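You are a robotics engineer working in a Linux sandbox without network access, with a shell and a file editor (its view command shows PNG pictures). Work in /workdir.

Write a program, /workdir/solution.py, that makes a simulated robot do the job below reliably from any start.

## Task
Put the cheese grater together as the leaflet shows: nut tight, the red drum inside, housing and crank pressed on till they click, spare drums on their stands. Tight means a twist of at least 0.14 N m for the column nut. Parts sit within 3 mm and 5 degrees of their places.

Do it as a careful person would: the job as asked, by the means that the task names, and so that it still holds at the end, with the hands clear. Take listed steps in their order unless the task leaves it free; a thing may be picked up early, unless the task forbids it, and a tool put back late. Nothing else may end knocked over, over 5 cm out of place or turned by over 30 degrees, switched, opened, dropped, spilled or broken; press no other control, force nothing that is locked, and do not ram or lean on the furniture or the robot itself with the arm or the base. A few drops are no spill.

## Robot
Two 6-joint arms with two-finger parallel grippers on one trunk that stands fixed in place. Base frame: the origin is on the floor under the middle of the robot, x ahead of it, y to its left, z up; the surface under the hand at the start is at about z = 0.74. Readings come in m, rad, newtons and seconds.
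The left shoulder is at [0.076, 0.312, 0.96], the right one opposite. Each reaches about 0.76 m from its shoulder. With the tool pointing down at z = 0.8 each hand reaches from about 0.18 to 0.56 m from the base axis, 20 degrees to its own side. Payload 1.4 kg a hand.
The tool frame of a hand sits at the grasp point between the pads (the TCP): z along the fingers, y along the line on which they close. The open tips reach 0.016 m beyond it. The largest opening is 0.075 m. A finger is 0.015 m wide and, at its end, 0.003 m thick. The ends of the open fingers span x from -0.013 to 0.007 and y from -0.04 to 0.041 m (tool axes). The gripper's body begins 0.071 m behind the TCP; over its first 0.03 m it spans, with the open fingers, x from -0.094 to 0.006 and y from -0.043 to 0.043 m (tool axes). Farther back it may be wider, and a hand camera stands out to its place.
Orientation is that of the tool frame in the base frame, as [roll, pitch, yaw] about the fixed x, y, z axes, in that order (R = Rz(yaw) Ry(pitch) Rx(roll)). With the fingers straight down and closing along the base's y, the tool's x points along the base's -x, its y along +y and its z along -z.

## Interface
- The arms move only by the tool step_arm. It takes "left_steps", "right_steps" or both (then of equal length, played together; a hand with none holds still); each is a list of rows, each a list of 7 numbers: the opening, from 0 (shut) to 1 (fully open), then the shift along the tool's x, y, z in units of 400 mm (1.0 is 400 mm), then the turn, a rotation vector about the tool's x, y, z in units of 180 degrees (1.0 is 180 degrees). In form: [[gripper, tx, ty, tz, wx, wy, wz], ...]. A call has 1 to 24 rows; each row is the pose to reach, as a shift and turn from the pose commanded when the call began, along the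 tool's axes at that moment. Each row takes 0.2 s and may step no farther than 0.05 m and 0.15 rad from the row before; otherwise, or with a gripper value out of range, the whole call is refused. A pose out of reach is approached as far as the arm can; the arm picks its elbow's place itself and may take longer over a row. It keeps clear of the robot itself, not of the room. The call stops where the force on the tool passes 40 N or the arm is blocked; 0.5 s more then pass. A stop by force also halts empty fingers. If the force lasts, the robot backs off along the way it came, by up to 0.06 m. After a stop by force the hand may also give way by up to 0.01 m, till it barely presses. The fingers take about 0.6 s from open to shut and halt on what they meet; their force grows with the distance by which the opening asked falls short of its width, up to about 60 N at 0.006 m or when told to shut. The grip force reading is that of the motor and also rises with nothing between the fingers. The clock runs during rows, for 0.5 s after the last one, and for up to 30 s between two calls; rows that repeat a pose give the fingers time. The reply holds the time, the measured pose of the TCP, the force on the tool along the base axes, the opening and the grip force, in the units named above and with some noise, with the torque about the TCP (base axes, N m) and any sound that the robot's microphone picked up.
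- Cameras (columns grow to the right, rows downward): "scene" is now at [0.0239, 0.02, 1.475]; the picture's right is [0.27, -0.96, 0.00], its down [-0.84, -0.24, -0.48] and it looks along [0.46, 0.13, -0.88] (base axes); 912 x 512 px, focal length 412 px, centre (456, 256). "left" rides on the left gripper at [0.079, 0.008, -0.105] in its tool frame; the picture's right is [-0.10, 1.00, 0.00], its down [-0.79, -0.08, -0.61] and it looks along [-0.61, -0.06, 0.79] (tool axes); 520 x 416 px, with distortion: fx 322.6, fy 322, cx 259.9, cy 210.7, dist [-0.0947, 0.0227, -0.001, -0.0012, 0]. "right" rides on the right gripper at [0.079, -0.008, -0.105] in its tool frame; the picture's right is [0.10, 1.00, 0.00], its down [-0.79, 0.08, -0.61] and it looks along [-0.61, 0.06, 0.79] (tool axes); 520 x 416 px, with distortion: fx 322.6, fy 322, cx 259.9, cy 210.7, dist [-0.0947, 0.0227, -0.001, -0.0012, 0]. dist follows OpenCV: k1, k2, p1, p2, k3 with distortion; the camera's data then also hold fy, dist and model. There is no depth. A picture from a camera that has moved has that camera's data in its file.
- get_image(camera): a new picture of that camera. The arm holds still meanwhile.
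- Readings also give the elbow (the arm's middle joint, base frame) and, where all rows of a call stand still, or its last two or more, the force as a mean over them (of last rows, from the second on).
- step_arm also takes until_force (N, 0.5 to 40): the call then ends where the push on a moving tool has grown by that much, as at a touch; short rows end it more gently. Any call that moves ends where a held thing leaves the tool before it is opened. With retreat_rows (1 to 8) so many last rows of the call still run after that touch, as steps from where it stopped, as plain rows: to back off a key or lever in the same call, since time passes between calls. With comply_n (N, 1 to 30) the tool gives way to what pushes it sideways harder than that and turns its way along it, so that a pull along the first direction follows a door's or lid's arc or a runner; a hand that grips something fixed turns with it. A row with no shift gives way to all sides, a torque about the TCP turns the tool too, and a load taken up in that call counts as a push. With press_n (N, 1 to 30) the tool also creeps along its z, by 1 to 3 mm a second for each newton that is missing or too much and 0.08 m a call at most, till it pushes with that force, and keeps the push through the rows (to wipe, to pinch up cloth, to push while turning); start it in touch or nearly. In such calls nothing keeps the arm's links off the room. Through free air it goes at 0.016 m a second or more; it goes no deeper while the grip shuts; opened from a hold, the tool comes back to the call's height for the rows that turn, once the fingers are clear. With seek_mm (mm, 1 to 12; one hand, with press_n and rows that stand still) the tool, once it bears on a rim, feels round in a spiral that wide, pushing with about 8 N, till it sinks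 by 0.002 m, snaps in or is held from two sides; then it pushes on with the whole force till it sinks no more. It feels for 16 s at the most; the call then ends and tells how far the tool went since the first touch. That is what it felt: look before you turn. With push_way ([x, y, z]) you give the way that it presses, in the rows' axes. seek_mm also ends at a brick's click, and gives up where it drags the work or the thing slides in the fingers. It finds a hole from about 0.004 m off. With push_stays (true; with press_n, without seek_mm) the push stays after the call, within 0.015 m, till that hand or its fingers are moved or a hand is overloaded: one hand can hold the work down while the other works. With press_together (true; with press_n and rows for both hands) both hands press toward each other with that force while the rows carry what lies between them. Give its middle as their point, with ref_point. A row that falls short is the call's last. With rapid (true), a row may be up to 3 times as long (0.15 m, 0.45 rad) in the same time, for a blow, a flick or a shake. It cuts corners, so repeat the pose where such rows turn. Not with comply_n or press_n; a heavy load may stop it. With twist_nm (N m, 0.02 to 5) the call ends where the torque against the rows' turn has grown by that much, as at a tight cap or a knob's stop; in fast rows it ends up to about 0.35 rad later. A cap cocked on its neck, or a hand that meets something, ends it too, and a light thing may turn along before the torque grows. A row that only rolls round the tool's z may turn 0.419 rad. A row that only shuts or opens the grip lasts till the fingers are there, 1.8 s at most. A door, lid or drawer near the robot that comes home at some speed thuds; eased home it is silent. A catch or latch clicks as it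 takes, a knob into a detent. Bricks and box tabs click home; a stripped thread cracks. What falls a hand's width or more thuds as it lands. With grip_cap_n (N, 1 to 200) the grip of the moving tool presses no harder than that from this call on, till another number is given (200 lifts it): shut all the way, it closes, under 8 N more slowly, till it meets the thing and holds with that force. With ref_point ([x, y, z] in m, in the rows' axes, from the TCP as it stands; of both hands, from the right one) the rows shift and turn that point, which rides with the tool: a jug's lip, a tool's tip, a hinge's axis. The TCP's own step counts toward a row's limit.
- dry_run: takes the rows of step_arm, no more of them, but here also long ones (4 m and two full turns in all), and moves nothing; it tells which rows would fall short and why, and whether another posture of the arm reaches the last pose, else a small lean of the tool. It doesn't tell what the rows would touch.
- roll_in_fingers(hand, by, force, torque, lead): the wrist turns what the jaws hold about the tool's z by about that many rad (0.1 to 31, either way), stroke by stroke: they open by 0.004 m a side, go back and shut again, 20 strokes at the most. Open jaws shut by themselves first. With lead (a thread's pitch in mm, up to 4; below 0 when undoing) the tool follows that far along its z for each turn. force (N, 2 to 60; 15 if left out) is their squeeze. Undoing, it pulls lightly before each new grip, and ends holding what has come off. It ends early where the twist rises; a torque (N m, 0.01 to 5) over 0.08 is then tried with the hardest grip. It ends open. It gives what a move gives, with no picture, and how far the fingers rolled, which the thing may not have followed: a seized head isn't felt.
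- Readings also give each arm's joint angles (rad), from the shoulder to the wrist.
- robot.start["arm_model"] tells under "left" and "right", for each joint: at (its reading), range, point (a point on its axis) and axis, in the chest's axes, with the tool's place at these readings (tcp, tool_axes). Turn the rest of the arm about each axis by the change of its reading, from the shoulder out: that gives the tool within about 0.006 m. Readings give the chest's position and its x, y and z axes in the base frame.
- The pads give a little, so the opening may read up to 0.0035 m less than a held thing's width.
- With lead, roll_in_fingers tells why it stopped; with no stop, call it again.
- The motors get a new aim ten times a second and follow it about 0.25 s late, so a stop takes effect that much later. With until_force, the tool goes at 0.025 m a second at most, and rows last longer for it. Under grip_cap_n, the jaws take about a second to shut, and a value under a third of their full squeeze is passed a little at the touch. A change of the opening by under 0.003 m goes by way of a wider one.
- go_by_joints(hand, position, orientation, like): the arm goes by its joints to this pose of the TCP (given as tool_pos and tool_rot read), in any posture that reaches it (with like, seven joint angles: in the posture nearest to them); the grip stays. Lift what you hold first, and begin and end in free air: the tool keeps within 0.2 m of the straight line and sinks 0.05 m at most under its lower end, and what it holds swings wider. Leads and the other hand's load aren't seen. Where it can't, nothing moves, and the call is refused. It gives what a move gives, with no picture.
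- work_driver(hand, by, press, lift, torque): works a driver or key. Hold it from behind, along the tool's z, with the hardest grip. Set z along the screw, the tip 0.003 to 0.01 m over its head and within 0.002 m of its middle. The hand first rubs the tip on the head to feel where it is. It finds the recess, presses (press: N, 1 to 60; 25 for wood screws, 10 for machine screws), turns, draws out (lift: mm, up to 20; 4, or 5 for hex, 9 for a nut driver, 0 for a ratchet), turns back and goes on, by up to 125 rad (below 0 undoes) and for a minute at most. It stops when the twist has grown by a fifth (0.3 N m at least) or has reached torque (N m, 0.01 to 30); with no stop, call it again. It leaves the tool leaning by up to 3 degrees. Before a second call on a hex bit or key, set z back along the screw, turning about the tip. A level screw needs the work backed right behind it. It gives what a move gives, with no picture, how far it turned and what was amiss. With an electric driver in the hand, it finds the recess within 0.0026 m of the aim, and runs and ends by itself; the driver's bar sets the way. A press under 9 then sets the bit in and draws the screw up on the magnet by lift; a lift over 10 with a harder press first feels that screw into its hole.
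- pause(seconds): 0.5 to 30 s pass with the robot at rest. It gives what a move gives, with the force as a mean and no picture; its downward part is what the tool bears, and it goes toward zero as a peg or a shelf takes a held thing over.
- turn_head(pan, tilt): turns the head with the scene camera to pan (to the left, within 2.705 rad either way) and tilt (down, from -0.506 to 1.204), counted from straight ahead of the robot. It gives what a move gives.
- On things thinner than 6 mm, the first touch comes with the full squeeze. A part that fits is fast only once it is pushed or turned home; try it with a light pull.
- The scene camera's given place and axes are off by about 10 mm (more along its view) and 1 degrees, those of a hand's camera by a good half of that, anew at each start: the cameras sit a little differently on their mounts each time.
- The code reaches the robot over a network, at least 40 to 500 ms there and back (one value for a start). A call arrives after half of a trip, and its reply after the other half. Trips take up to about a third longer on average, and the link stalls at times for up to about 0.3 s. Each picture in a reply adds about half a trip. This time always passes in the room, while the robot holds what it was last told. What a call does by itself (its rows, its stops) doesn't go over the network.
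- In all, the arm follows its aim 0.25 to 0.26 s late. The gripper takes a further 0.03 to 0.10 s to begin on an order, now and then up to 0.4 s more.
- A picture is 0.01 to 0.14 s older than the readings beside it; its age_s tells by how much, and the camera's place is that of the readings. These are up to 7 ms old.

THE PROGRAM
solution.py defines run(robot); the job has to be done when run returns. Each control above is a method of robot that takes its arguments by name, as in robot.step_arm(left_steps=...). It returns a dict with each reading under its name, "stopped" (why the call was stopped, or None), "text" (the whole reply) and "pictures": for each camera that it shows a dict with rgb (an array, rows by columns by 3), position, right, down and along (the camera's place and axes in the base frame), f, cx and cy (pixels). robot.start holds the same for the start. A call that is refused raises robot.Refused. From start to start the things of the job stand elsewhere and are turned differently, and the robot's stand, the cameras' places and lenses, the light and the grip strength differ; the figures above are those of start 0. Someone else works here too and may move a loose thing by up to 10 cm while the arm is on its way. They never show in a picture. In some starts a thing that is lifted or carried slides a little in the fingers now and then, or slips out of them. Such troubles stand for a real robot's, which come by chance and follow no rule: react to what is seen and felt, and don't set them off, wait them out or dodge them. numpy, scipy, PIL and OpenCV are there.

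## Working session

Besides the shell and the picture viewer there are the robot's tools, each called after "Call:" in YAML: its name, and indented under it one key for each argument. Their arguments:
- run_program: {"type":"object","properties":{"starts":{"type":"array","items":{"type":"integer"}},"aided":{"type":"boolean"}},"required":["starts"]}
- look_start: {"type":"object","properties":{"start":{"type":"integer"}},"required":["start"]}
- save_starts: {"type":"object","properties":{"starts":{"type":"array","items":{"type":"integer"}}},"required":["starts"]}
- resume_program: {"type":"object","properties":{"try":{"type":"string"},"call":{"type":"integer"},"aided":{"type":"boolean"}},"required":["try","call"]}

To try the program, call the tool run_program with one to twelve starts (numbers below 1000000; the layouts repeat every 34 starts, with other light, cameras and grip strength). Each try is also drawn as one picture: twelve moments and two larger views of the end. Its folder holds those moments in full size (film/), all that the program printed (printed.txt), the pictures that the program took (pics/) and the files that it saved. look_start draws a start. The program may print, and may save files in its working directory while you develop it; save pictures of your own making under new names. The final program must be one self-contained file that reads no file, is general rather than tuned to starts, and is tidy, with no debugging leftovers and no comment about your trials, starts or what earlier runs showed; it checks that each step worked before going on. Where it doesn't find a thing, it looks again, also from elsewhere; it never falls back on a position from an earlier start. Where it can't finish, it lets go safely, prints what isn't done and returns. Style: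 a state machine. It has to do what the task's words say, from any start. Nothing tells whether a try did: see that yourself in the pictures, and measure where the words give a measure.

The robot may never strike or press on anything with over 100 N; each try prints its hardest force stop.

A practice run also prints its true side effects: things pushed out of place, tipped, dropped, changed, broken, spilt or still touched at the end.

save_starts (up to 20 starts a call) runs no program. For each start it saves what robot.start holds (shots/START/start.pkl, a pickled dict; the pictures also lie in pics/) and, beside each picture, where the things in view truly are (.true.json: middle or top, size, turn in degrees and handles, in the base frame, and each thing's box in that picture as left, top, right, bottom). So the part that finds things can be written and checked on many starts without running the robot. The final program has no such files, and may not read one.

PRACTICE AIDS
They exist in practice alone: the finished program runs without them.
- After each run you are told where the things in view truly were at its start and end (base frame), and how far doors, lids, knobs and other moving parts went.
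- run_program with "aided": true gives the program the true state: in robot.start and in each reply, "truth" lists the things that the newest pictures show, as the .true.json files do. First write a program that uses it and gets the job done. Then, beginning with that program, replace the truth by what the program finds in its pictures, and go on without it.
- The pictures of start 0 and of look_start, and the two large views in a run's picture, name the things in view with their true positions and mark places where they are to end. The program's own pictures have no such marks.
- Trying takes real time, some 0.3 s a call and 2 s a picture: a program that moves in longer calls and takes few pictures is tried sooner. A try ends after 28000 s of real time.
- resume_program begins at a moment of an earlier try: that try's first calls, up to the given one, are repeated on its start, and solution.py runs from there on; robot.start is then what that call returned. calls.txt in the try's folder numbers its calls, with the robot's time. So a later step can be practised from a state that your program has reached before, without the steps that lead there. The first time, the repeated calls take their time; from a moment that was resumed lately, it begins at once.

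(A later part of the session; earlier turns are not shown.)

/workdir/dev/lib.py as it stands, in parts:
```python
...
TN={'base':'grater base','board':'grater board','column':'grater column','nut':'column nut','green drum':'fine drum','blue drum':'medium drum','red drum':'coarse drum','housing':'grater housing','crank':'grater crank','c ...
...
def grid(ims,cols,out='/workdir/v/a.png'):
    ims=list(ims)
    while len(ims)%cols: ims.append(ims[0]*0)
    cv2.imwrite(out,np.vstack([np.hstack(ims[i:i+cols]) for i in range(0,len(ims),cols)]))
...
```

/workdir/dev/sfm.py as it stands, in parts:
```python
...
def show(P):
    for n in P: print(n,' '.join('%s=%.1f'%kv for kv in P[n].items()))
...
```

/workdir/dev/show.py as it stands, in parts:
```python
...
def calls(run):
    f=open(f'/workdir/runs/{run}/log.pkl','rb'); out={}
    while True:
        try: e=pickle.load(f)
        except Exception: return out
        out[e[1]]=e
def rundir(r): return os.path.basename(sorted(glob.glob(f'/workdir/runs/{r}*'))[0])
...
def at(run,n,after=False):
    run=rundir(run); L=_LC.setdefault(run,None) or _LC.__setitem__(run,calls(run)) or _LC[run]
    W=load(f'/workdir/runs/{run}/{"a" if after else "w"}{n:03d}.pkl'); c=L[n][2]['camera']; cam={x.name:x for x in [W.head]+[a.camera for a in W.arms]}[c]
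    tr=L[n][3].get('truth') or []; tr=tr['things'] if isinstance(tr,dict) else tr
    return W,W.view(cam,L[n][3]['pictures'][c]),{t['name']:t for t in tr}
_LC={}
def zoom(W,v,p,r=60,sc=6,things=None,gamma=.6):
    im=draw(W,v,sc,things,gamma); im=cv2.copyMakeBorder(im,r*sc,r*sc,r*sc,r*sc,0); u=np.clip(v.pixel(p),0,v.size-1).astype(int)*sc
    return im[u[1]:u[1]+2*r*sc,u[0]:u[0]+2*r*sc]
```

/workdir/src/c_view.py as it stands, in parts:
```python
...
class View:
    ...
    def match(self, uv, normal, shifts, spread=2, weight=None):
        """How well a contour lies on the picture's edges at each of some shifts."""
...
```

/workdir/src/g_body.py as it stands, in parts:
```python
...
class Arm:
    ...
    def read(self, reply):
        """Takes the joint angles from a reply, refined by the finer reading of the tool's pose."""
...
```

```bash
cd /workdir && cat > dev/cut.sh <<'E'
# cut.sh run from to
awk -v a=$2 -v b=$3 '{ if (match($0,/#[0-9]+/)) n=substr($0,RSTART+1,RLENGTH-1)+0; if (n>=a && n<=b) print }' /workdir/runs/$1*/o.txt | grep -v 'truth base' | sed 's/ real=[0-9]* cpu=[0-9]*//; s/  */ /g' | cut -c1-${4:-125}
E
bash dev/cut.sh 024_start37 163 178; bash dev/cut.sh 024_start37 242 277; bash dev/cut.sh 024_start55 254 282;
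```

```text
== #164 t=426 verify blue drum
 #165 pic left
 blue drum True q0.83 n304 s0 d[ 0.2 0.5 -0.4 -0.3 0.1 -0.1] err [-6. -1.9 0.1] tilt 0.1/0
 misfit 0.9 mm 0.1 deg in base [-26.3 43.6 15.3]
 truth blue drum [0.496, 0.039, 0.816] -6.0 0
== #165 t=426 choose blue drum
 #166 pic scene
 housing True q0.80 n158 s0 d[-0. 0. 0.1 -0. -0. -0.1] err [-4.5 -5. -2. ] tilt 0.7/0
== #166 t=426 inspect housing
 #169 pic right
 find housing False 0.62 
 find housing False 0.62 
PRINT Trouble: the housing is not where it was.
== #169 t=435 recover housing
== #171 t=444 search housing
 #175 pic scene
 housing True q0.82 n162 s0 d[ 0. 0. 0.1 -0. 0.3 0.5] err [-5.3 -3.4 -1.5] tilt 1.2/0
 find housing True 1.33 err [-5.3 -3.4 -1.5] tilt 1.2/0
== #175 t=450 inspect housing
 #177 pic right
 housing True q0.73 n347 s0 d[ 0. 0. -0. -0. 0. -0.] err [-7.7 -2.6 0.5] tilt 0.1/0
 find housing True 1.02 err [-7.7 -2.6 0.5] tilt 0.1/0
== #177 t=459 plan housing
 plan right tilt 20 at [ -2.5 -4.4 102. ] w 0.05 seat True cost 0.9
== #177 t=459 pick housing
 #243 pic left
 #249 pic right
 board False q0.80 n159 s51 d[-0.4 -0.3 -0.6 0. 0.1 -0.2] 
 crank True q0.64 n208 s2 d[ 0.2 -0. 0.4 -0.1 -0.3 0.1] err [-3.8 -1.9 -0.4] tilt 89.8/91
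 > to 12 #250 h 13.9 [ 0.1 -13.9 -0.2] [-0.2 0.2 0. ] F [-1.9, -2.9, -1.2] w 0.0056 P [0.3 1.7 0.1] [-1.0, 2.3, -0.5]
 > push 3 roll 0 #251 h 6.7 [ 0.4 -6.7 0.5] [ 1.3 -0.3 0.6] F [1.7, -1.8, -2.6] w 0.0056 P [ 0.3 1.1 -0.4] [1.8, 3.4, -0.2]
 #252 NOTE None ['heard: snap']
 > push 3 roll 12 #252 h 1.3 [ 0.9 -1.3 -1.6] [ 0.6 11.6 0.5] F [-3.9, -2.3, -4.0] w 0.0056 P [ 0.2 1.5 -0.4] [1.7, 3.1, -0.4
 > push 6 roll 0 #253 h -1.6 [ 0.1 1.6 -0.9] [ 0.3 -0. 0.7] F [-0.6, -7.2, -2.7] w 0.0056 P [-0. 0.3 -0. ] [-1.3, 6.8, -1.6]
 > push 0 roll 0 #254 h 1.1 [ 0.4 -1.1 -0.8] [-0.8 -0. 0.2] F [1.1, -0.8, -1.2] w 0.0056 P [-0.4 3. -0.7] [3.7, -0.2, -0.5]
== #258 t=596 verify crank
 #259 pic right
 crank True q0.47 n255 s8 d[ 0.3 -0.2 -1.5 2.5 -2.7 0.1] err [22.2 -2.8 39.9] tilt 87.8/90
 #261 pic right
 crank True q0.48 n262 s1 d[-1.1 -0.9 2. -6. -4.4 0.3] err [23.8 -1.7 34.4] tilt 94.9/90
 #263 pic right
 crank False q0.41 n221 s15 d[ -1.4 6.6 -10.6 4.9 5.2 -2.6] err [23.8 -1.6 34.4] tilt 94.9/90
PRINT Trouble: the crank is not home.
 misfit 4.2 mm 5.5 deg in base [ 93.7 -34.6 131.5]
 truth crank [0.413, -0.112, 0.857] -177.0 90
== #263 t=609 plan crank
 plan right tilt 22 at [24. 11. 18.2] w 0.0055 seat True cost 3.2
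== #263 t=609 pick crank
 #266 pic right
 crank True q0.48 n175 s15 d[-0.2 1.1 -3.1 3.4 7.8 -2.9] err [26.1 1.7 34.6] tilt 96.2/90
PRINT Trouble: the crank is not where it was.
== #266 t=616 recover crank
== #270 t=622 verify crank
 #271 pic right
 crank False q0.42 n183 s10 d[-1.3 3. -6.2 6.4 6.6 1.5] err [26.1 1.7 34.6] tilt 96.2/90
 #273 pic right
 crank False q0.36 n308 s3 d[-0.6 -3.5 0.9 9.1 -7.1 5.3] err [26. 1.5 34.6] tilt 96.2/90
 #275 pic right
 crank False q0.39 n231 s3 d[-0.7 0.7 1.3 -0.4 -0.9 3.5] err [25.9 1.2 34.6] tilt 96.2/90
PRINT Trouble: the crank is not seen at its place.
 misfit 3.8 mm 8.7 deg in base [ 94. -36.5 133.6]
 truth crank [0.413, -0.112, 0.857] -177.0 90
== #275 t=634 recover crank
 #277 NOTE None ['left hand out of reach, approached as far as the arm can: row 1 (row 1: joint 4 at its end (1 is at the sho
PRINT Trouble: a pose was out of reach.
== #277 t=637 recover crank
 #254 pic scene
== #254 t=549 inspect chute
 #257 pic right
 chute True q0.35 n625 s0 d[-0. 0. 0.1 0.1 -0.1 0. ] err [ 1.9 -20.7 -16.3] tilt 91.3/14
 find chute True 0.88 err [ 1.9 -20.7 -16.3] tilt 91.3/14
== #257 t=558 plan chute
PRINT Trouble: no hand can take the chute to its place.
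== #257 t=558 recover chute
== #259 t=570 search chute
 #263 pic scene
 crank False q0.33 n54 s10 d[ 0.1 -0.4 0.1 -0.1 -0.1 -0.1] err [ 8.8 -4.7 43. ] tilt 90.1/90
 chute True q0.35 n130 s14 d[ 2.6 1.9 -3.7 -0.4 0.4 -0. ] err [ 0.6 -22.1 -15.1] tilt 90.9/14
== #263 t=575 inspect chute
 #265 pic right
 find chute False 0.54 
 find chute False 0.54 
PRINT Trouble: the chute is not where it was.
== #265 t=578 recover chute
== #267 t=591 search chute
 #271 pic scene
 crank False q0.33 n54 s9 d[ 0.1 -0.3 0. -0.1 -0.1 -0.1] err [ 9.2 -4.4 43.2] tilt 90.1/90
 chute True q0.49 n188 s1 d[-1.9 -0.5 -2.6 0. -0.1 0.2] err [-15. 2.6 8.9] tilt 105.7/14
 find chute True 1.05 err [-15. 2.6 8.9] tilt 105.7/14
== #271 t=598 inspect chute
 #273 pic right
 chute True q0.43 n616 s1 d[-0.4 -0.7 4.9 -0.5 -0.8 -1.9] err [ -2.3 -17.2 -12.2] tilt 6.4/14
 find chute True 0.89 err [ -2.3 -17.2 -12.2] tilt 6.4/14
== #273 t=602 plan chute
 plan right tilt 16 at [-0. 3.6 42.9] w 0.051000000000000004 seat True cost 0.2
== #273 t=602 pick chute
 #275 pic right
 chute True q0.37 n615 s17 d[ 1.7 0.1 -4.3 -0.6 3.6 0.2] err [ -3.2 -14.6 -10.3] tilt 7.7/14
== #277 t=610 carry chute
 #279 pic right
 chute False q0.33 n589 s11 d[ 1.7 2.4 -19.7 6.7 2.8 1.3] err [ -5.1 -15.2 -10.4] tilt 7.8/15
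PRINT Trouble: the chute is not seen in the hand.
== #279 t=612 recover chute
 #282 pic right
 chute False q0.28 n595 s38 d[-0.2 0.8 -8.9 4.6 -2.3 0.3] err [ -5.3 -15.9 -12. ] tilt 0.3/9
PRINT Trouble: the chute is not seen in the hand.
== #282 t=616 recover chute
```

```bash
cd /workdir && python3 - <<'E'
exec(open('dev/show.py').read())
ims=[]
for r,n,nm,rad in (('024_start55',257,'chute',75),('024_start55',265,'chute',75),('024_start55',271,'chute',37),('024_start55',273,'chute',75),('024_start55',275,'chute',112),('024_start55',279,'chute',112),('024_start37',169,'housing',112),('024_start44',261,'chute',75),('024_start44',263,'chute',112),('024_start44',269,'chute',112),('024_start44',275,'chute',112),('024_start64',262,'chute',75)):
    L=calls(rundir(r)) if rundir(r) not in _LC else _LC[rundir(r)]
    while L[n][0]!='get_image': n+=1
    W,v,t=at(r,n,True); im=zoom(W,v,t[TN[nm]]['centre'],rad,450//(2*rad),[W.leaflet],.8); ims.append(cv2.resize(im,(450,450)))
grid(ims,4)
E
```

```text
(no output)
```

View /workdir/v/a.png

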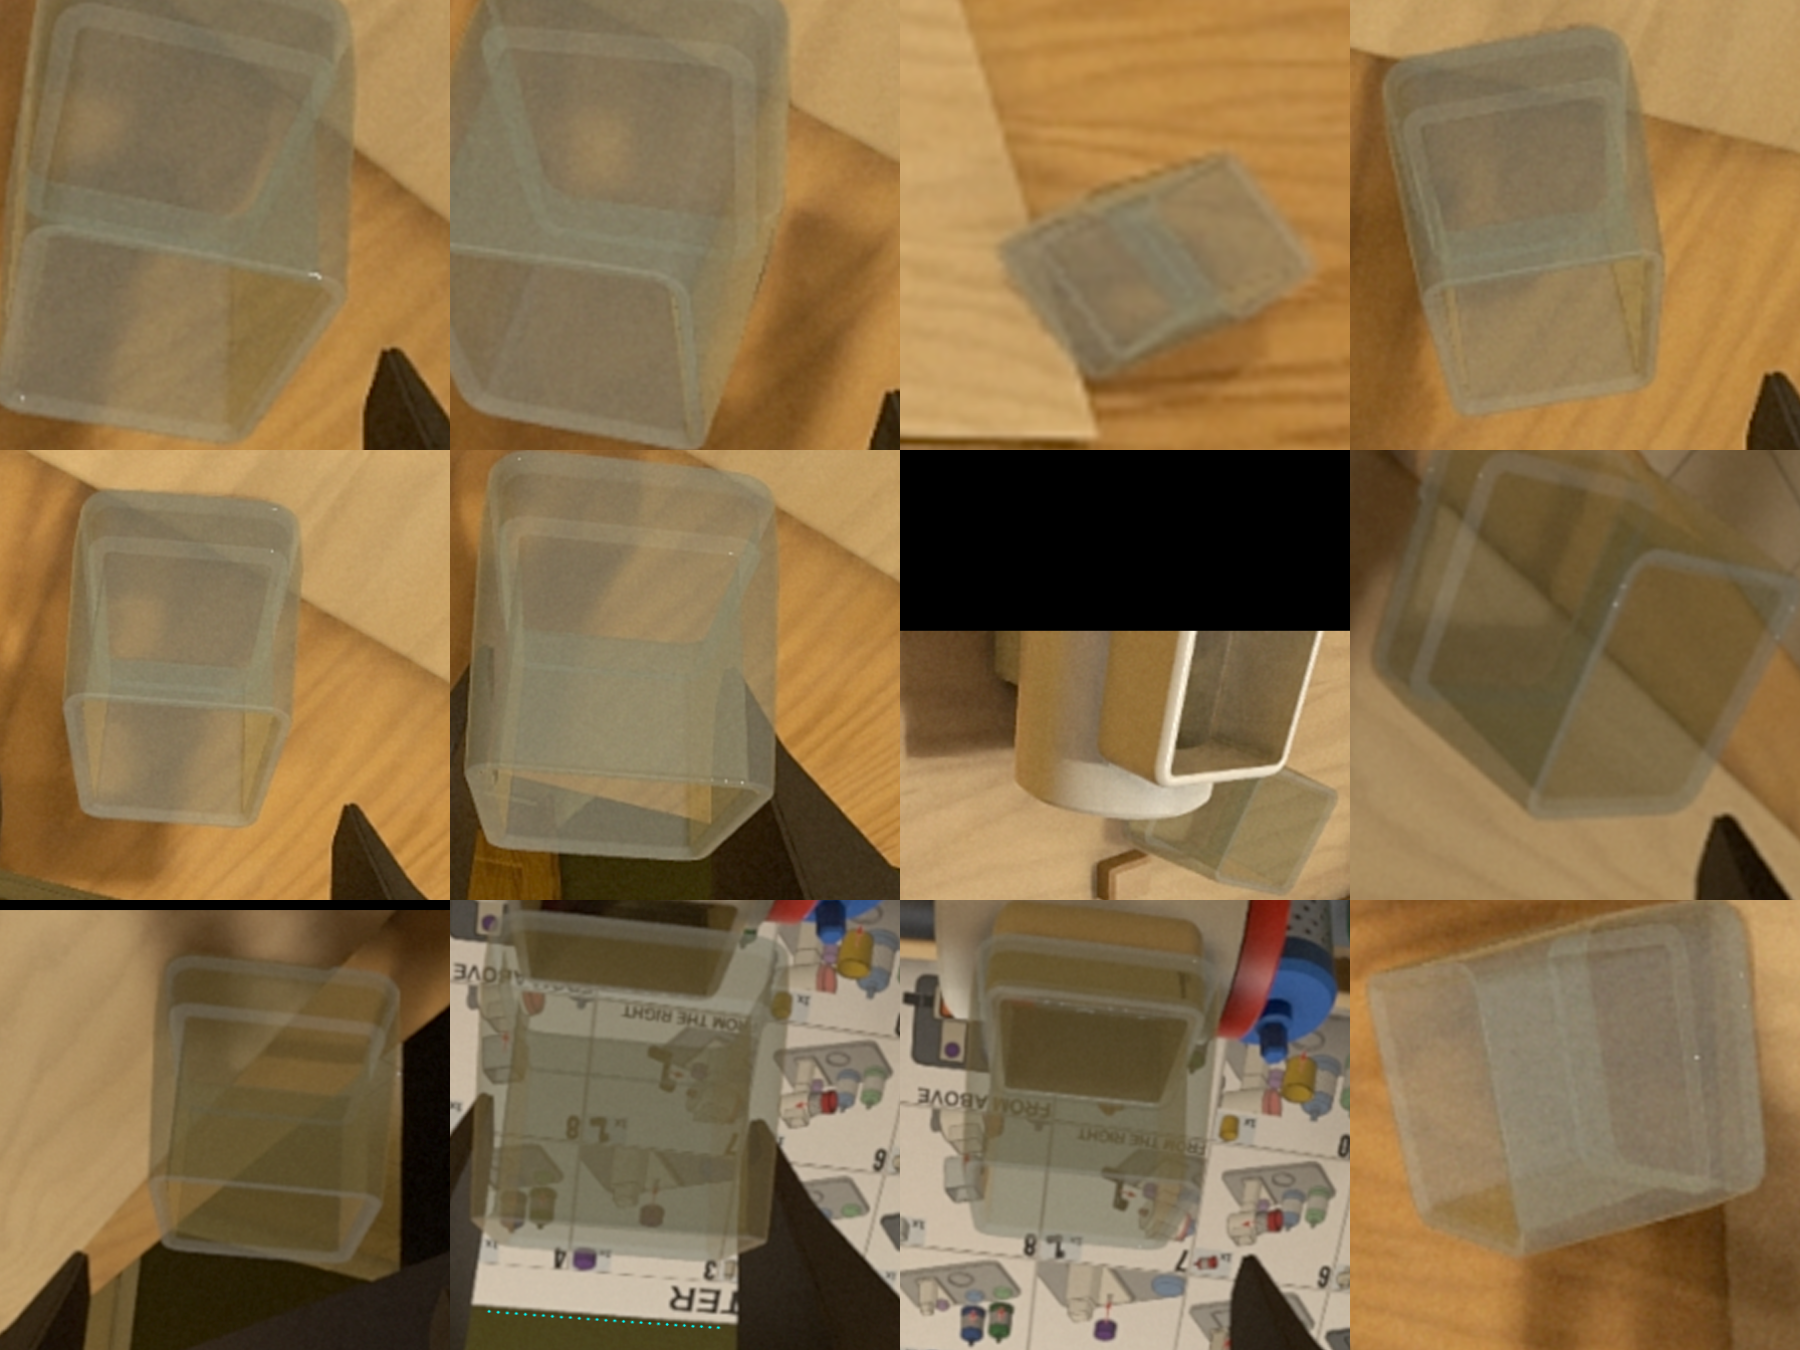

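```bash
cd /workdir; ls; wc -l src/*.py dev/*.py; ls runs | tail -20
```

```text
dev
pics
runs
shots
solution.py
src
start0
v
   189 src/a_math.py
   133 src/b_shape.py
   160 src/c_view.py
   161 src/d_kit.py
   167 src/e_belief.py
   134 src/f_track.py
    99 src/g_body.py
   286 src/h_world.py
   329 src/i_plan.py
   157 src/j_move.py
    95 src/k_eyes.py
   332 src/l_skill.py
   205 src/m_job.py
    28 dev/e1.py
    11 dev/e2.py
    17 dev/e3.py
    21 dev/e4.py
     1 dev/e5.py
    18 dev/e6.py
    10 dev/ed.py
    63 dev/fake.py
    25 dev/fr.py
    47 dev/geo.py
    16 dev/k0.py
    46 dev/lib.py
     8 dev/mk.py
    13 dev/mont.py
   146 dev/sfm.py
    32 dev/show.py
     6 dev/st.py
    22 dev/sum.py
    13 dev/t1.py
    36 dev/t10.py
    10 dev/t11.py
    16 dev/t12.py
    15 dev/t2.py
    11 dev/t3.py
     8 dev/t4.py
    34 dev/t5.py
     6 dev/t6.py
    11 dev/t7.py
    20 dev/t8.py
    50 dev/t9.py
    14 dev/tab.py
    98 dev/tail.py
    28 dev/x0.py
    53 dev/x1.py
    49 dev/x2.py
  3449 total
017_start12
017_start20
017_start29
017_start4
018_start12
018_start20
018_start29
018_start4
019_start12
019_start20
019_start29
019_start4
020_start20
021_start20
022_start20
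023_start20
024_start37
024_start44
024_start55
024_start64
```

```bash
cd /workdir; cat src/a_math.py src/b_shape.py src/c_view.py
```

```text
import re
from itertools import product

import cv2
import numpy as np
from scipy.linalg import block_diag
from scipy.spatial import cKDTree
from scipy.spatial.transform import Rotation

DEG = np.pi / 180
MM = 1e-3
EX, EY, EZ = np.eye(3)
HANDS = ("left", "right")


# ----------------------------------------------------------------------------
# Rigid motions
# ----------------------------------------------------------------------------

def unit(v):
    v = np.asarray(v, float)
    return v / (np.linalg.norm(v, axis=-1, keepdims=True) + 1e-12)


def norm(v):
    return float(np.linalg.norm(v))


def rot(w):
    return cv2.Rodrigues(np.asarray(w, float))[0]


def rotvec(R):
    return Rotation.from_matrix(R[:3, :3]).as_rotvec()


def pose(p=(0, 0, 0), R=None):
    T = np.eye(4)
    T[:3, 3] = p
    if R is not None:
        T[:3, :3] = R
    return T


def inv(T):
    return pose(-T[:3, :3].T @ T[:3, 3], T[:3, :3].T)


def apply(T, pts):
    if T.ndim == 3:
        return pts @ T[:, :3, :3].transpose(0, 2, 1) + T[:, None, :3, 3]
    return np.asarray(pts, float) @ T[:3, :3].T + T[:3, 3]


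def shifted(T, d):
    T = T.copy()
    T[..., :3, 3] += d
    return T


def turned(T, w, about):
    R = rot(w)
    return pose(about + R @ (T[:3, 3] - about), R @ T[:3, :3])


def gap(A, B):
    """Shift and turn, in the common frame, that lead from pose A to pose B."""
    return np.r_[B[:3, 3] - A[:3, 3], rotvec(B[:3, :3] @ A[:3, :3].T)]


def nudged(T, d):
    return pose(T[:3, 3] + d[:3], rot(d[3:]) @ T[:3, :3])


def carry(d):
    """Maps a small motion about one point to the same motion about a point that lies d away."""
    A = np.eye(6)
    A[:3, 3:] = [[0, d[2], -d[1]], [-d[2], 0, d[0]], [d[1], -d[0], 0]]
    return A


def both(R):
    """Applies a rotation to the shift and to the turn of a small motion."""
    A = np.zeros((6, 6))
    A[:3, :3] = A[3:, 3:] = R[:3, :3]
    return A


def spread(shift, turn):
    """Covariance of a small motion, from deviations in mm and degrees."""
    return np.diag(np.r_[np.ones(3) * shift * MM, np.ones(3) * turn * DEG] ** 2)


def ramp(x, zero, one):
    return np.clip((x - zero) / (one - zero), 0, 1)


def wrap(a):
    return (a + np.pi) % (2 * np.pi) - np.pi


def frame_z(z, x_hint=None):
    """A rotation whose third column is z and whose first is near x_hint."""
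    z = unit(z)
    if x_hint is None:
        x_hint = EX if abs(z[0]) < 0.9 else EY
    y = unit(np.cross(z, x_hint))
    return np.column_stack([np.cross(y, z), y, z])


# ----------------------------------------------------------------------------
# Arm kinematics
# ----------------------------------------------------------------------------

class Chain:
    """Forward and closed-form inverse kinematics of one arm, from its arm_model."""

    USED = [0, 1, 3, 4, 5, 6]

    def __init__(self, model, chest):
        back = pose(chest)
        points, axes = [], []
        for i in self.USED:
            a, p = unit(model["axis"][i]), np.array(model["point"][i])
            points.append(apply(back, p))
            axes.append(np.round(back[:3, :3] @ a))
            back = back @ turned(np.eye(4), -a * model["at"][i], p)
        self.points, self.axes = np.array(points), np.array(axes)
        self.home = back @ pose(model["tcp"], np.array(model["tool_axes"]).T)
        self.home[:3, :3] = np.round(self.home[:3, :3])
        self.low, self.high = np.array(model["range"])[self.USED].T
        p = self.points
        wrist = np.array([p[5][0], p[0][1], p[5][2]])
        self.wrist_in_tool = apply(inv(self.home), wrist)
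        self.upper, self.fore = norm(p[2] - p[1]), norm(p[3] - p[2])
        self.crook = np.arctan2(p[3][0] - p[2][0], p[3][2] - p[2][2])
        self.neck = wrist[2] - p[3][2]
        self.sign = self.axes[0][2]

    def links(self, q):
        T, out = np.eye(4), []
        for a, p, angle in zip(self.axes, self.points, q):
            R = rot(a * angle)
            T = T @ pose(p - R @ p, R)
            out.append(T)
        return out

    def forward(self, q):
        return self.links(q)[-1] @ self.home

    def elbow_and_wrist(self, q):
        """Places of the third and fourth joints for a stack of joint angles."""
        out = np.column_stack([np.cos(q[:, 0]), self.sign * np.sin(q[:, 0]), 0 * q[:, 0]])
        lean, slope = q[:, 1:2], q[:, 1:2] + q[:, 2:3] + self.crook
        shoulder = self.points[1] + (self.points[1, 0] - self.points[0, 0]) * (out - EX)
        elbow = shoulder + self.upper * (np.sin(lean) * out + np.cos(lean) * EZ)
        return elbow, elbow + self.fore * (np.sin(slope) * out + np.cos(slope) * EZ)

    def jacobian(self, q):
        """Shift of the TCP and turn of the tool, in the base frame, per joint angle."""
        links = self.links(q)
        tcp = (links[-1] @ self.home)[:3, 3]
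        axes = np.array([T[:3, :3] @ a for T, a in zip(links, self.axes)])
        points = np.array([apply(T, p) for T, p in zip(links, self.points)])
        return np.vstack([np.cross(axes, tcp - points).T, axes.T])

    def inverse(self, T):
        """Joint angles for a stack of tool poses, and the room (rad) left to the nearest limit."""
        T = np.asarray(T).reshape(-1, 4, 4)
        p = self.points
        w = T[:, :3, :3] @ self.wrist_in_tool + T[:, :3, 3]
        yaw = np.arctan2(w[:, 1] - p[0][1], w[:, 0] - p[0][0])
        c, s = np.cos(yaw), np.sin(yaw)
        x, z = T[:, :3, 0], T[:, :3, 2]
        z_out, z_side = c * z[:, 0] + s * z[:, 1], c * z[:, 1] - s * z[:, 0]
        pitch = np.arctan2(z_out, z[:, 2]) % (2 * np.pi)
        out = np.hypot(w[:, 0] - p[0][0], w[:, 1] - p[0][1]) - (p[1][0] - p[0][0]) - self.neck * np.sin(pitch)
        up = w[:, 2] - p[1][2] - self.neck * np.cos(pitch)
        cos_bend = (out ** 2 + up ** 2 - self.upper ** 2 - self.fore ** 2) / (2 * self.upper * self.fore)
        bend = np.arccos(np.clip(cos_bend, -1, 1))
        lean = np.arctan2(out, up) - np.arctan2(self.fore * np.sin(bend), self.upper + self.fore * np.cos(bend))
        x_unrolled = np.column_stack([c * np.cos(pitch), s * np.cos(pitch), -np.sin(pitch)])
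        roll = np.arctan2((np.cross(x_unrolled, x) * z).sum(1), (x_unrolled * x).sum(1))
        elbow = bend - self.crook
        q = np.column_stack([self.sign * yaw, lean, elbow, wrap(pitch - lean - elbow),
                             np.arccos(np.clip(self.sign * z_side, -1, 1)), self.sign * roll])
        room = np.minimum(q - self.low, self.high - q).min(1)
        stretch = np.where(cos_bend < 1, bend, -np.sqrt(2 * np.abs(cos_bend - 1)))
        return q, np.minimum(room, 0.5 * (stretch - 0.2))


# ----------------------------------------------------------------------------
# Meshes and the edges that they show
# ----------------------------------------------------------------------------

def lathe(profile, at=(0, 0, 0), R=None, sides=32):
    """Rings of a turned surface; profile rows are (radius, height) in mm, solid on their left."""
    a = (np.arange(sides) + 0.5) * 2 * np.pi / sides
    rings = [np.column_stack([r * np.cos(a), r * np.sin(a), np.full(sides, z)]) for r, z in profile]
    return apply(pose(at, R), np.array(rings)) * MM, "sharp" if sides <= 8 else "round"


def loft(profile, at=(0, 0, 0), R=None):
    """Rings of a surface with rounded corners; rows are (half x, half y, corner radius, height)."""
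    a = np.concatenate([(k + np.linspace(0, 1, 5)) * np.pi / 2 for k in range(4)])
    sx, sy = np.repeat([1, -1, -1, 1], 5), np.repeat([1, 1, -1, -1], 5)
    rings = [np.column_stack([sx * (hx - r) + r * np.cos(a), sy * (hy - r) + r * np.sin(a), np.full(20, z)])
             for hx, hy, r, z in profile]
    return apply(pose(at, R), np.array(rings)) * MM, "boxy"


def block(hx, hy, r, z0, z1, at=(0, 0, 0), R=None):
    return loft([(0, 0, 0, z0), (hx, hy, r, z0), (hx, hy, r, z1), (0, 0, 0, z1)], at, R)


class Mesh:
    """Triangles of a thing, and points along every edge of it that can show in a picture."""

    def __init__(self, surfaces, spacing=1.5 * MM, clear=False):
        self.clear, self.spacing = clear, spacing
        vertices, triangles, edges = [], [], []
        for rings, kind in surfaces:
            n_rings, n = rings.shape[:2]
            index = sum(map(len, vertices)) + np.arange(n_rings * n).reshape(n_rings, n)
            vertices.append(rings.reshape(-1, 3))
            after, index_after = np.roll(rings, -1, 1), np.roll(index, -1, 1)
            normal = unit(np.cross(after[1:] - rings[:-1], rings[1:] - after[:-1]) / MM ** 2)
            triangles.append(np.stack([index[:-1], index_after[:-1], index_after[1:]], -1).reshape(-1, 3))
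            triangles.append(np.stack([index[:-1], index_after[1:], index[1:]], -1).reshape(-1, 3))
            closed = np.allclose(rings[0], rings[-1])
            for i in range(n_rings - 1):
                for k in range(n):
                    here = normal[i, k]
                    if i or closed:
                        below = normal[i - 1, k]
                        edges.append((index[i, k], index_after[i, k], here, below, here, below))
                    flanks = (np.zeros(3), np.zeros(3))
                    if kind == "sharp":
                        flanks = (here, normal[i, k - 1])
                    elif kind == "boxy" and k % 5 == 2 and norm(rings[i, k + 2] - rings[i, k - 2]) < 8 * MM:
                        flanks = (normal[i, k + 2], normal[i, k - 3])
                    if here @ normal[i, k - 1] < 0.9999:
                        edges.append((index[i, k], index[i + 1, k], here, normal[i, k - 1], *flanks))
        self.vertices = v = np.vstack(vertices)
        t = np.vstack(triangles)
        self.triangles = t[np.linalg.norm(np.cross(v[t[:, 1]] - v[t[:, 0]], v[t[:, 2]] - v[t[:, 0]]), axis=1) > 1e-8]
        self.middle = (v.min(0) + v.max(0)) / 2
        self.radius = np.linalg.norm(v - self.middle, axis=1).max()
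        a, b = np.array([e[:2] for e in edges]).T
        length = np.linalg.norm(v[b] - v[a], axis=1)
        run = np.cumsum(length)
        along = np.arange(spacing / 2, run[-1], spacing)
        e = np.searchsorted(run, along)
        self.ends, self.share = (a[e], b[e]), (1 - (run[e] - along) / length[e])[:, None]
        self.points = v[a[e]] + (v[b[e]] - v[a[e]]) * self.share
        self.tangents = unit(v[b[e]] - v[a[e]])
        self.flanks = np.array([edge[2:] for edge in edges], np.float32)[e]
        self.rank = (np.arange(len(e)) * 0.6180339887) % 1

    def skin(self, count):
        """Points strewn evenly over the surface, and its normals there."""
        rng = np.random.default_rng(0)
        corners = self.vertices[self.triangles]
        normals = np.cross(corners[:, 1] - corners[:, 0], corners[:, 2] - corners[:, 0])
        area = np.linalg.norm(normals, axis=1)
        i = rng.choice(len(area), count, p=area / area.sum())
        return np.einsum("nk,nkj->nj", rng.dirichlet(np.ones(3), count), corners[i]), normals[i] / area[i, None]

    def outline(self, eye, spacing):
        """Edge points that face an eye (own axes), and which of them lie on a silhouette."""
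        i = np.flatnonzero(self.rank < self.spacing / spacing)
        facing = np.einsum("nkj,nj->nk", self.flanks[i], unit(eye - self.points[i]))
        rim = facing[:, 0] * facing[:, 1] < 0
        keep = rim | (facing[:, 2:].min(1) > 0.05)
        return i[keep], rim[keep]

    def hides(self, T, pts, slack=0.8 * MM):
        """Which points (camera axes) lie behind this mesh, placed at T in the camera's axes."""
        hidden = np.zeros(len(pts), bool)
        middle, rays = apply(T, self.middle), unit(pts)
        far = np.linalg.norm(pts, axis=1)
        near = np.flatnonzero((middle @ middle - (rays @ middle) ** 2 < self.radius ** 2)
                              & (far > norm(middle) - self.radius))
        if self.clear or not len(near):
            return hidden
        a, b, c = apply(T, self.vertices)[self.triangles.T]
        bc = np.cross(b, c)
        det = (a * bc).sum(1)
        front = det < -1e-12
        a, b, c, det = a[front], b[front], c[front], det[front, None]
        probe = (pts[near] - slack * rays[near]).T.astype(np.float32)
        u, v, w = ((m / det).astype(np.float32) @ probe for m in (bc[front], np.cross(c, a), np.cross(a, b)))
        hidden[near] = ((u >= 0) & (v >= 0) & (w >= 0) & (u + v + w > 1)).any(0)
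        return hidden


class Solid:
    """A prism with rounded corners, for clearances; sizes are given in mm."""

    def __init__(self, hx, hy, r, z0, z1, at=(0, 0, 0), R=None):
        self.T = pose(np.array(at) * MM, R) @ pose([0, 0, (z0 + z1) / 2 * MM])
        self.half, self.r = np.array([hx - r, hy - r, (z1 - z0) / 2]) * MM, r * MM

    def samples(self):
        """Points on the rims of the prism and round its waist."""
        a = (np.arange(12) + 0.5) * np.pi / 6
        ring = np.column_stack([np.cos(a), np.sin(a)])
        ring = self.r * ring + np.clip(1.5 * ring, -1, 1) * self.half[:2]
        return apply(self.T, [(*xy, z * self.half[2]) for z in (-1, 0, 1) for xy in ring])

    def beside(self, pts):
        """Signed distance of points, given in the prism's own axes, from its outline in plan."""
        x, y = np.abs(pts[..., 0]) - self.half[0], np.abs(pts[..., 1]) - self.half[1]
        return np.sqrt(np.maximum(x, 0) ** 2 + np.maximum(y, 0) ** 2) + np.minimum(np.maximum(x, y), 0) - self.r

    def distance(self, pts):
        flat, z = self.beside(pts), np.abs(pts[..., 2]) - self.half[2]
        return np.sqrt(np.maximum(flat, 0) ** 2 + np.maximum(z, 0) ** 2) + np.minimum(np.maximum(flat, z), 0)


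def rod(r, z0, z1, at=(0, 0, 0), R=None):
    return Solid(r, r, r, z0, z1, at, R)


# ----------------------------------------------------------------------------
# Pictures
# ----------------------------------------------------------------------------

def sample(image, uv):
    uv = np.asarray(uv, np.float32)
    flat = uv if uv.ndim == 3 else uv[None]
    out = cv2.remap(image, flat[..., 0], flat[..., 1], cv2.INTER_LINEAR, borderMode=cv2.BORDER_REPLICATE)
    return out if uv.ndim == 3 else out[0]


class View:
    """A picture with its lens, and its brightness and colour on a log scale."""

    def __init__(self, rgb, focal, centre, dist, camera):
        self.rgb, self.dist, self.camera = rgb, dist, camera
        self.focal, self.centre = focal, centre
        self.size = np.array(rgb.shape[1::-1])
        self.maps, self.smaller = {}, {1: self}
        smooth = cv2.GaussianBlur(self.rgb.astype(np.float32), (0, 0), 0.6)
        r, g, b = np.log(smooth + 8).transpose(2, 0, 1)
        self.tone = np.dstack([0.35 * r + 0.45 * g + 0.2 * b, r - g, g - b])
        local = cv2.GaussianBlur(smooth, (0, 0), 3) + 16
        self.gain = 1 / np.linalg.norm(local, axis=2)
        hue = local * self.gain[..., None]
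        slopes = (cv2.Scharr(smooth, cv2.CV_32F, *order, scale=1 / 32) for order in ((1, 0), (0, 1)))
        self.du, self.dv = (4 * d - 3 * hue * (d * hue).sum(2, keepdims=True) for d in slopes)

    @classmethod
    def of(cls, picture, camera, rows=None):
        focal = np.array([picture["f"], picture.get("fy", picture["f"])]) + camera.lens.error[0]
        centre = np.array([picture["cx"], picture["cy"]]) - 0.5 + camera.lens.error[1:]
        return cls(np.asarray(picture["rgb"])[:rows], focal, centre, picture.get("dist", [0] * 5), camera)

    def shrunk(self, n):
        if n not in self.smaller:
            w, h = self.size // n
            rgb = cv2.resize(self.rgb[:h * n, :w * n], (int(w), int(h)), interpolation=cv2.INTER_AREA)
            self.smaller[n] = View(rgb, self.focal / n, (self.centre + 0.5) / n - 0.5, self.dist, self.camera)
        return self.smaller[n]

    @property
    def T(self):
        return self.camera.T

    def project(self, pts):
        """Pixels of points given in the camera's axes."""
        pts = np.asarray(pts)
        xy = np.clip(pts[..., :2] / np.maximum(pts[..., 2:], 1e-3), -3, 3)
        x, y = xy[..., 0], xy[..., 1]
        k1, k2, p1, p2, k3 = self.dist
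        rr = x * x + y * y
        gain = 1 + rr * (k1 + rr * (k2 + rr * k3))
        return np.stack([x * gain + 2 * p1 * x * y + p2 * (rr + 2 * x * x),
                         y * gain + 2 * p2 * x * y + p1 * (rr + 2 * y * y)], -1) * self.focal + self.centre

    def rays(self, uv):
        """Directions, in the camera's axes and with z = 1, in which pixels look."""
        uv = np.asarray(uv, float)
        xy = (uv - self.centre) / self.focal
        one = np.ones(xy.shape[:-1] + (1,))
        for _ in range(5):
            xy = xy + (uv - self.project(np.concatenate([xy, one], -1))) / self.focal
        return np.concatenate([xy, one], -1)

    def pixel(self, pts):
        return self.project(apply(inv(self.T), pts))

    def on_plane(self, uv, z):
        d = self.rays(uv) @ self.T[:3, :3].T
        return self.T[:3, 3] + d * ((z - self.T[2, 3]) / d[..., 2:])

    def shows(self, uv, border=4):
        return ((uv > border) & (uv < self.size - 1 - border)).all(-1)

    def colours(self):
        """Brightness, redness and yellowness beside those of the board."""
        return (self.tone - self.camera.cast.astype(np.float32)).transpose(2, 0, 1)

    def mask(self, z, test):
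        """The pixels that look at points of a level plane which pass a test."""
        uv = np.stack(np.meshgrid(np.arange(1, self.size[0], 3), np.arange(1, self.size[1], 3)), -1)
        ok = test(self.on_plane(uv, z)) & (self.rays(uv) @ self.T[2, :3] * (z - self.T[2, 3]) > 0)
        return cv2.resize(ok.astype(np.uint8), self.rgb.shape[1::-1], interpolation=cv2.INTER_NEAREST)

    def edges_across(self, uv, normal, reach, count=4):
        """Offsets (pixels) and strengths of the clearest edges along short lines across a contour."""
        steps = np.arange(-reach - 3, reach + 3.1, 0.5)
        line = uv[:, None] + steps[None, :, None] * normal[:, None]
        tangent = normal[:, None, ::-1] * [1, -1]
        slope = sum(sample(self.du, line + s * tangent) * normal[:, None, :1]
                    + sample(self.dv, line + s * tangent) * normal[:, None, 1:] for s in (-1.5, 0, 1.5)) / 3
        slope = np.linalg.norm(slope, axis=2)
        slope = (slope[:, :-2] + 2 * slope[:, 1:-1] + slope[:, 2:]) / 4
        before, here, after = slope[:, 4:-6], slope[:, 5:-5], slope[:, 6:-4]
        sharp = here - 0.8 * np.minimum(slope[:, :-10], slope[:, 10:])
        sharp = sharp * sample(self.gain, line[:, 6:-6])
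        sharp = np.where((here >= before) & (here > after), np.maximum(sharp, 0), 0)
        best = np.argsort(-sharp, axis=1)[:, :count]
        before, here, after, sharp = (np.take_along_axis(m, best, 1) for m in (before, here, after, sharp))
        fine = 0.25 * (after - before) / np.maximum(2 * here - before - after, 1e-9)
        return steps[6:-6][best] + np.clip(fine, -0.25, 0.25), sharp ** 2 / (sharp ** 2 + 0.025 ** 2)

    def edge_maps(self, spread):
        """For eight directions, how clear an edge lies within a few pixels of each place."""
        if spread not in self.maps:
            uu, uv, vv = ((a * b).sum(2) for a, b in ((self.du, self.du), (self.du, self.dv), (self.dv, self.dv)))
            uu, uv, vv = (cv2.GaussianBlur(m, (0, 0), 0.6) for m in (uu, uv, vv))
            slope = np.sqrt(np.hypot(uu - vv, 2 * uv))
            sharp = (slope - 0.8 * cv2.erode(slope, np.ones((5, 5), np.uint8))) * self.gain
            strength = sharp ** 2 / (sharp ** 2 + 0.035 ** 2)
            angle = 0.5 * np.arctan2(2 * uv, uu - vv)
            disc = cv2.getStructuringElement(cv2.MORPH_ELLIPSE, (2 * spread + 1,) * 2)
            maps = []
            for k in range(8):
                agree = np.cos(angle - np.float32(k * np.pi / 8)) ** 2
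                agree = agree * agree
                m = cv2.GaussianBlur(cv2.dilate(strength * agree * agree * agree, disc), (0, 0), 0.4 + 0.4 * spread)
                maps.append(m - 0.5 * cv2.blur(m, (12 + 6 * spread + 1,) * 2))
            self.maps[spread] = np.array(maps, np.float32)
        return self.maps[spread]

    def match(self, uv, normal, shifts, spread=2, weight=None):
        """How well a contour lies on the picture's edges at each of some shifts."""
        way = np.round(np.arctan2(normal[:, 1], normal[:, 0]) * 8 / np.pi).astype(int) % 8
        at = np.round(uv).astype(np.int32)[None] + np.asarray(shifts, np.int32)[:, None]
        u, v = np.clip(at[..., 0], 0, self.size[0] - 1), np.clip(at[..., 1], 0, self.size[1] - 1)
        found = self.edge_maps(spread)[way, v, u]
        found[(u != at[..., 0]) | (v != at[..., 1])] = 0.15
        return np.average(found, axis=1, weights=weight)


def square(reach, step):
    line = np.arange(-(reach // step), reach // step + 1) * step
    return np.stack(np.meshgrid(line, line), -1).reshape(-1, 2)


def rivals(uv, normal, pitch):
    """Offsets across a contour of the model edges beside each of its points, and their presence."""
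    far, i = cKDTree(uv).query(uv, min(12, len(uv)), distance_upper_bound=9)
    found = np.isfinite(far)
    i = np.where(found, i, 0)
    d = uv[i] - uv[:, None]
    across = (d * normal[:, None]).sum(2)
    along = np.abs(d[..., 0] * normal[:, None, 1] - d[..., 1] * normal[:, None, 0])
    parallel = (normal[i] * normal[:, None]).sum(2) ** 2 > 0.8
    return across, found & parallel & (along < 0.9 * pitch) & (np.abs(across) > 0.3 + 0.1 * along)


def pull(offsets, strengths, beside, sigma):
    """How far the picture's edges draw each contour point, and how surely."""
    across, present = beside
    own = np.exp(-0.5 * (offsets / sigma) ** 2)
    nearest = np.where(present[:, None], (offsets[..., None] - across[:, None]) ** 2, 1e4).min(2)
    mine = 1 / (1 + np.exp(np.clip((offsets ** 2 - nearest) / sigma ** 2, -30, 30)))
    w = strengths * own * mine
    total = w.sum(1)
    return (w * offsets).sum(1) / (total + 1e-9), total / ((strengths * own).sum(1) + 0.25)
```

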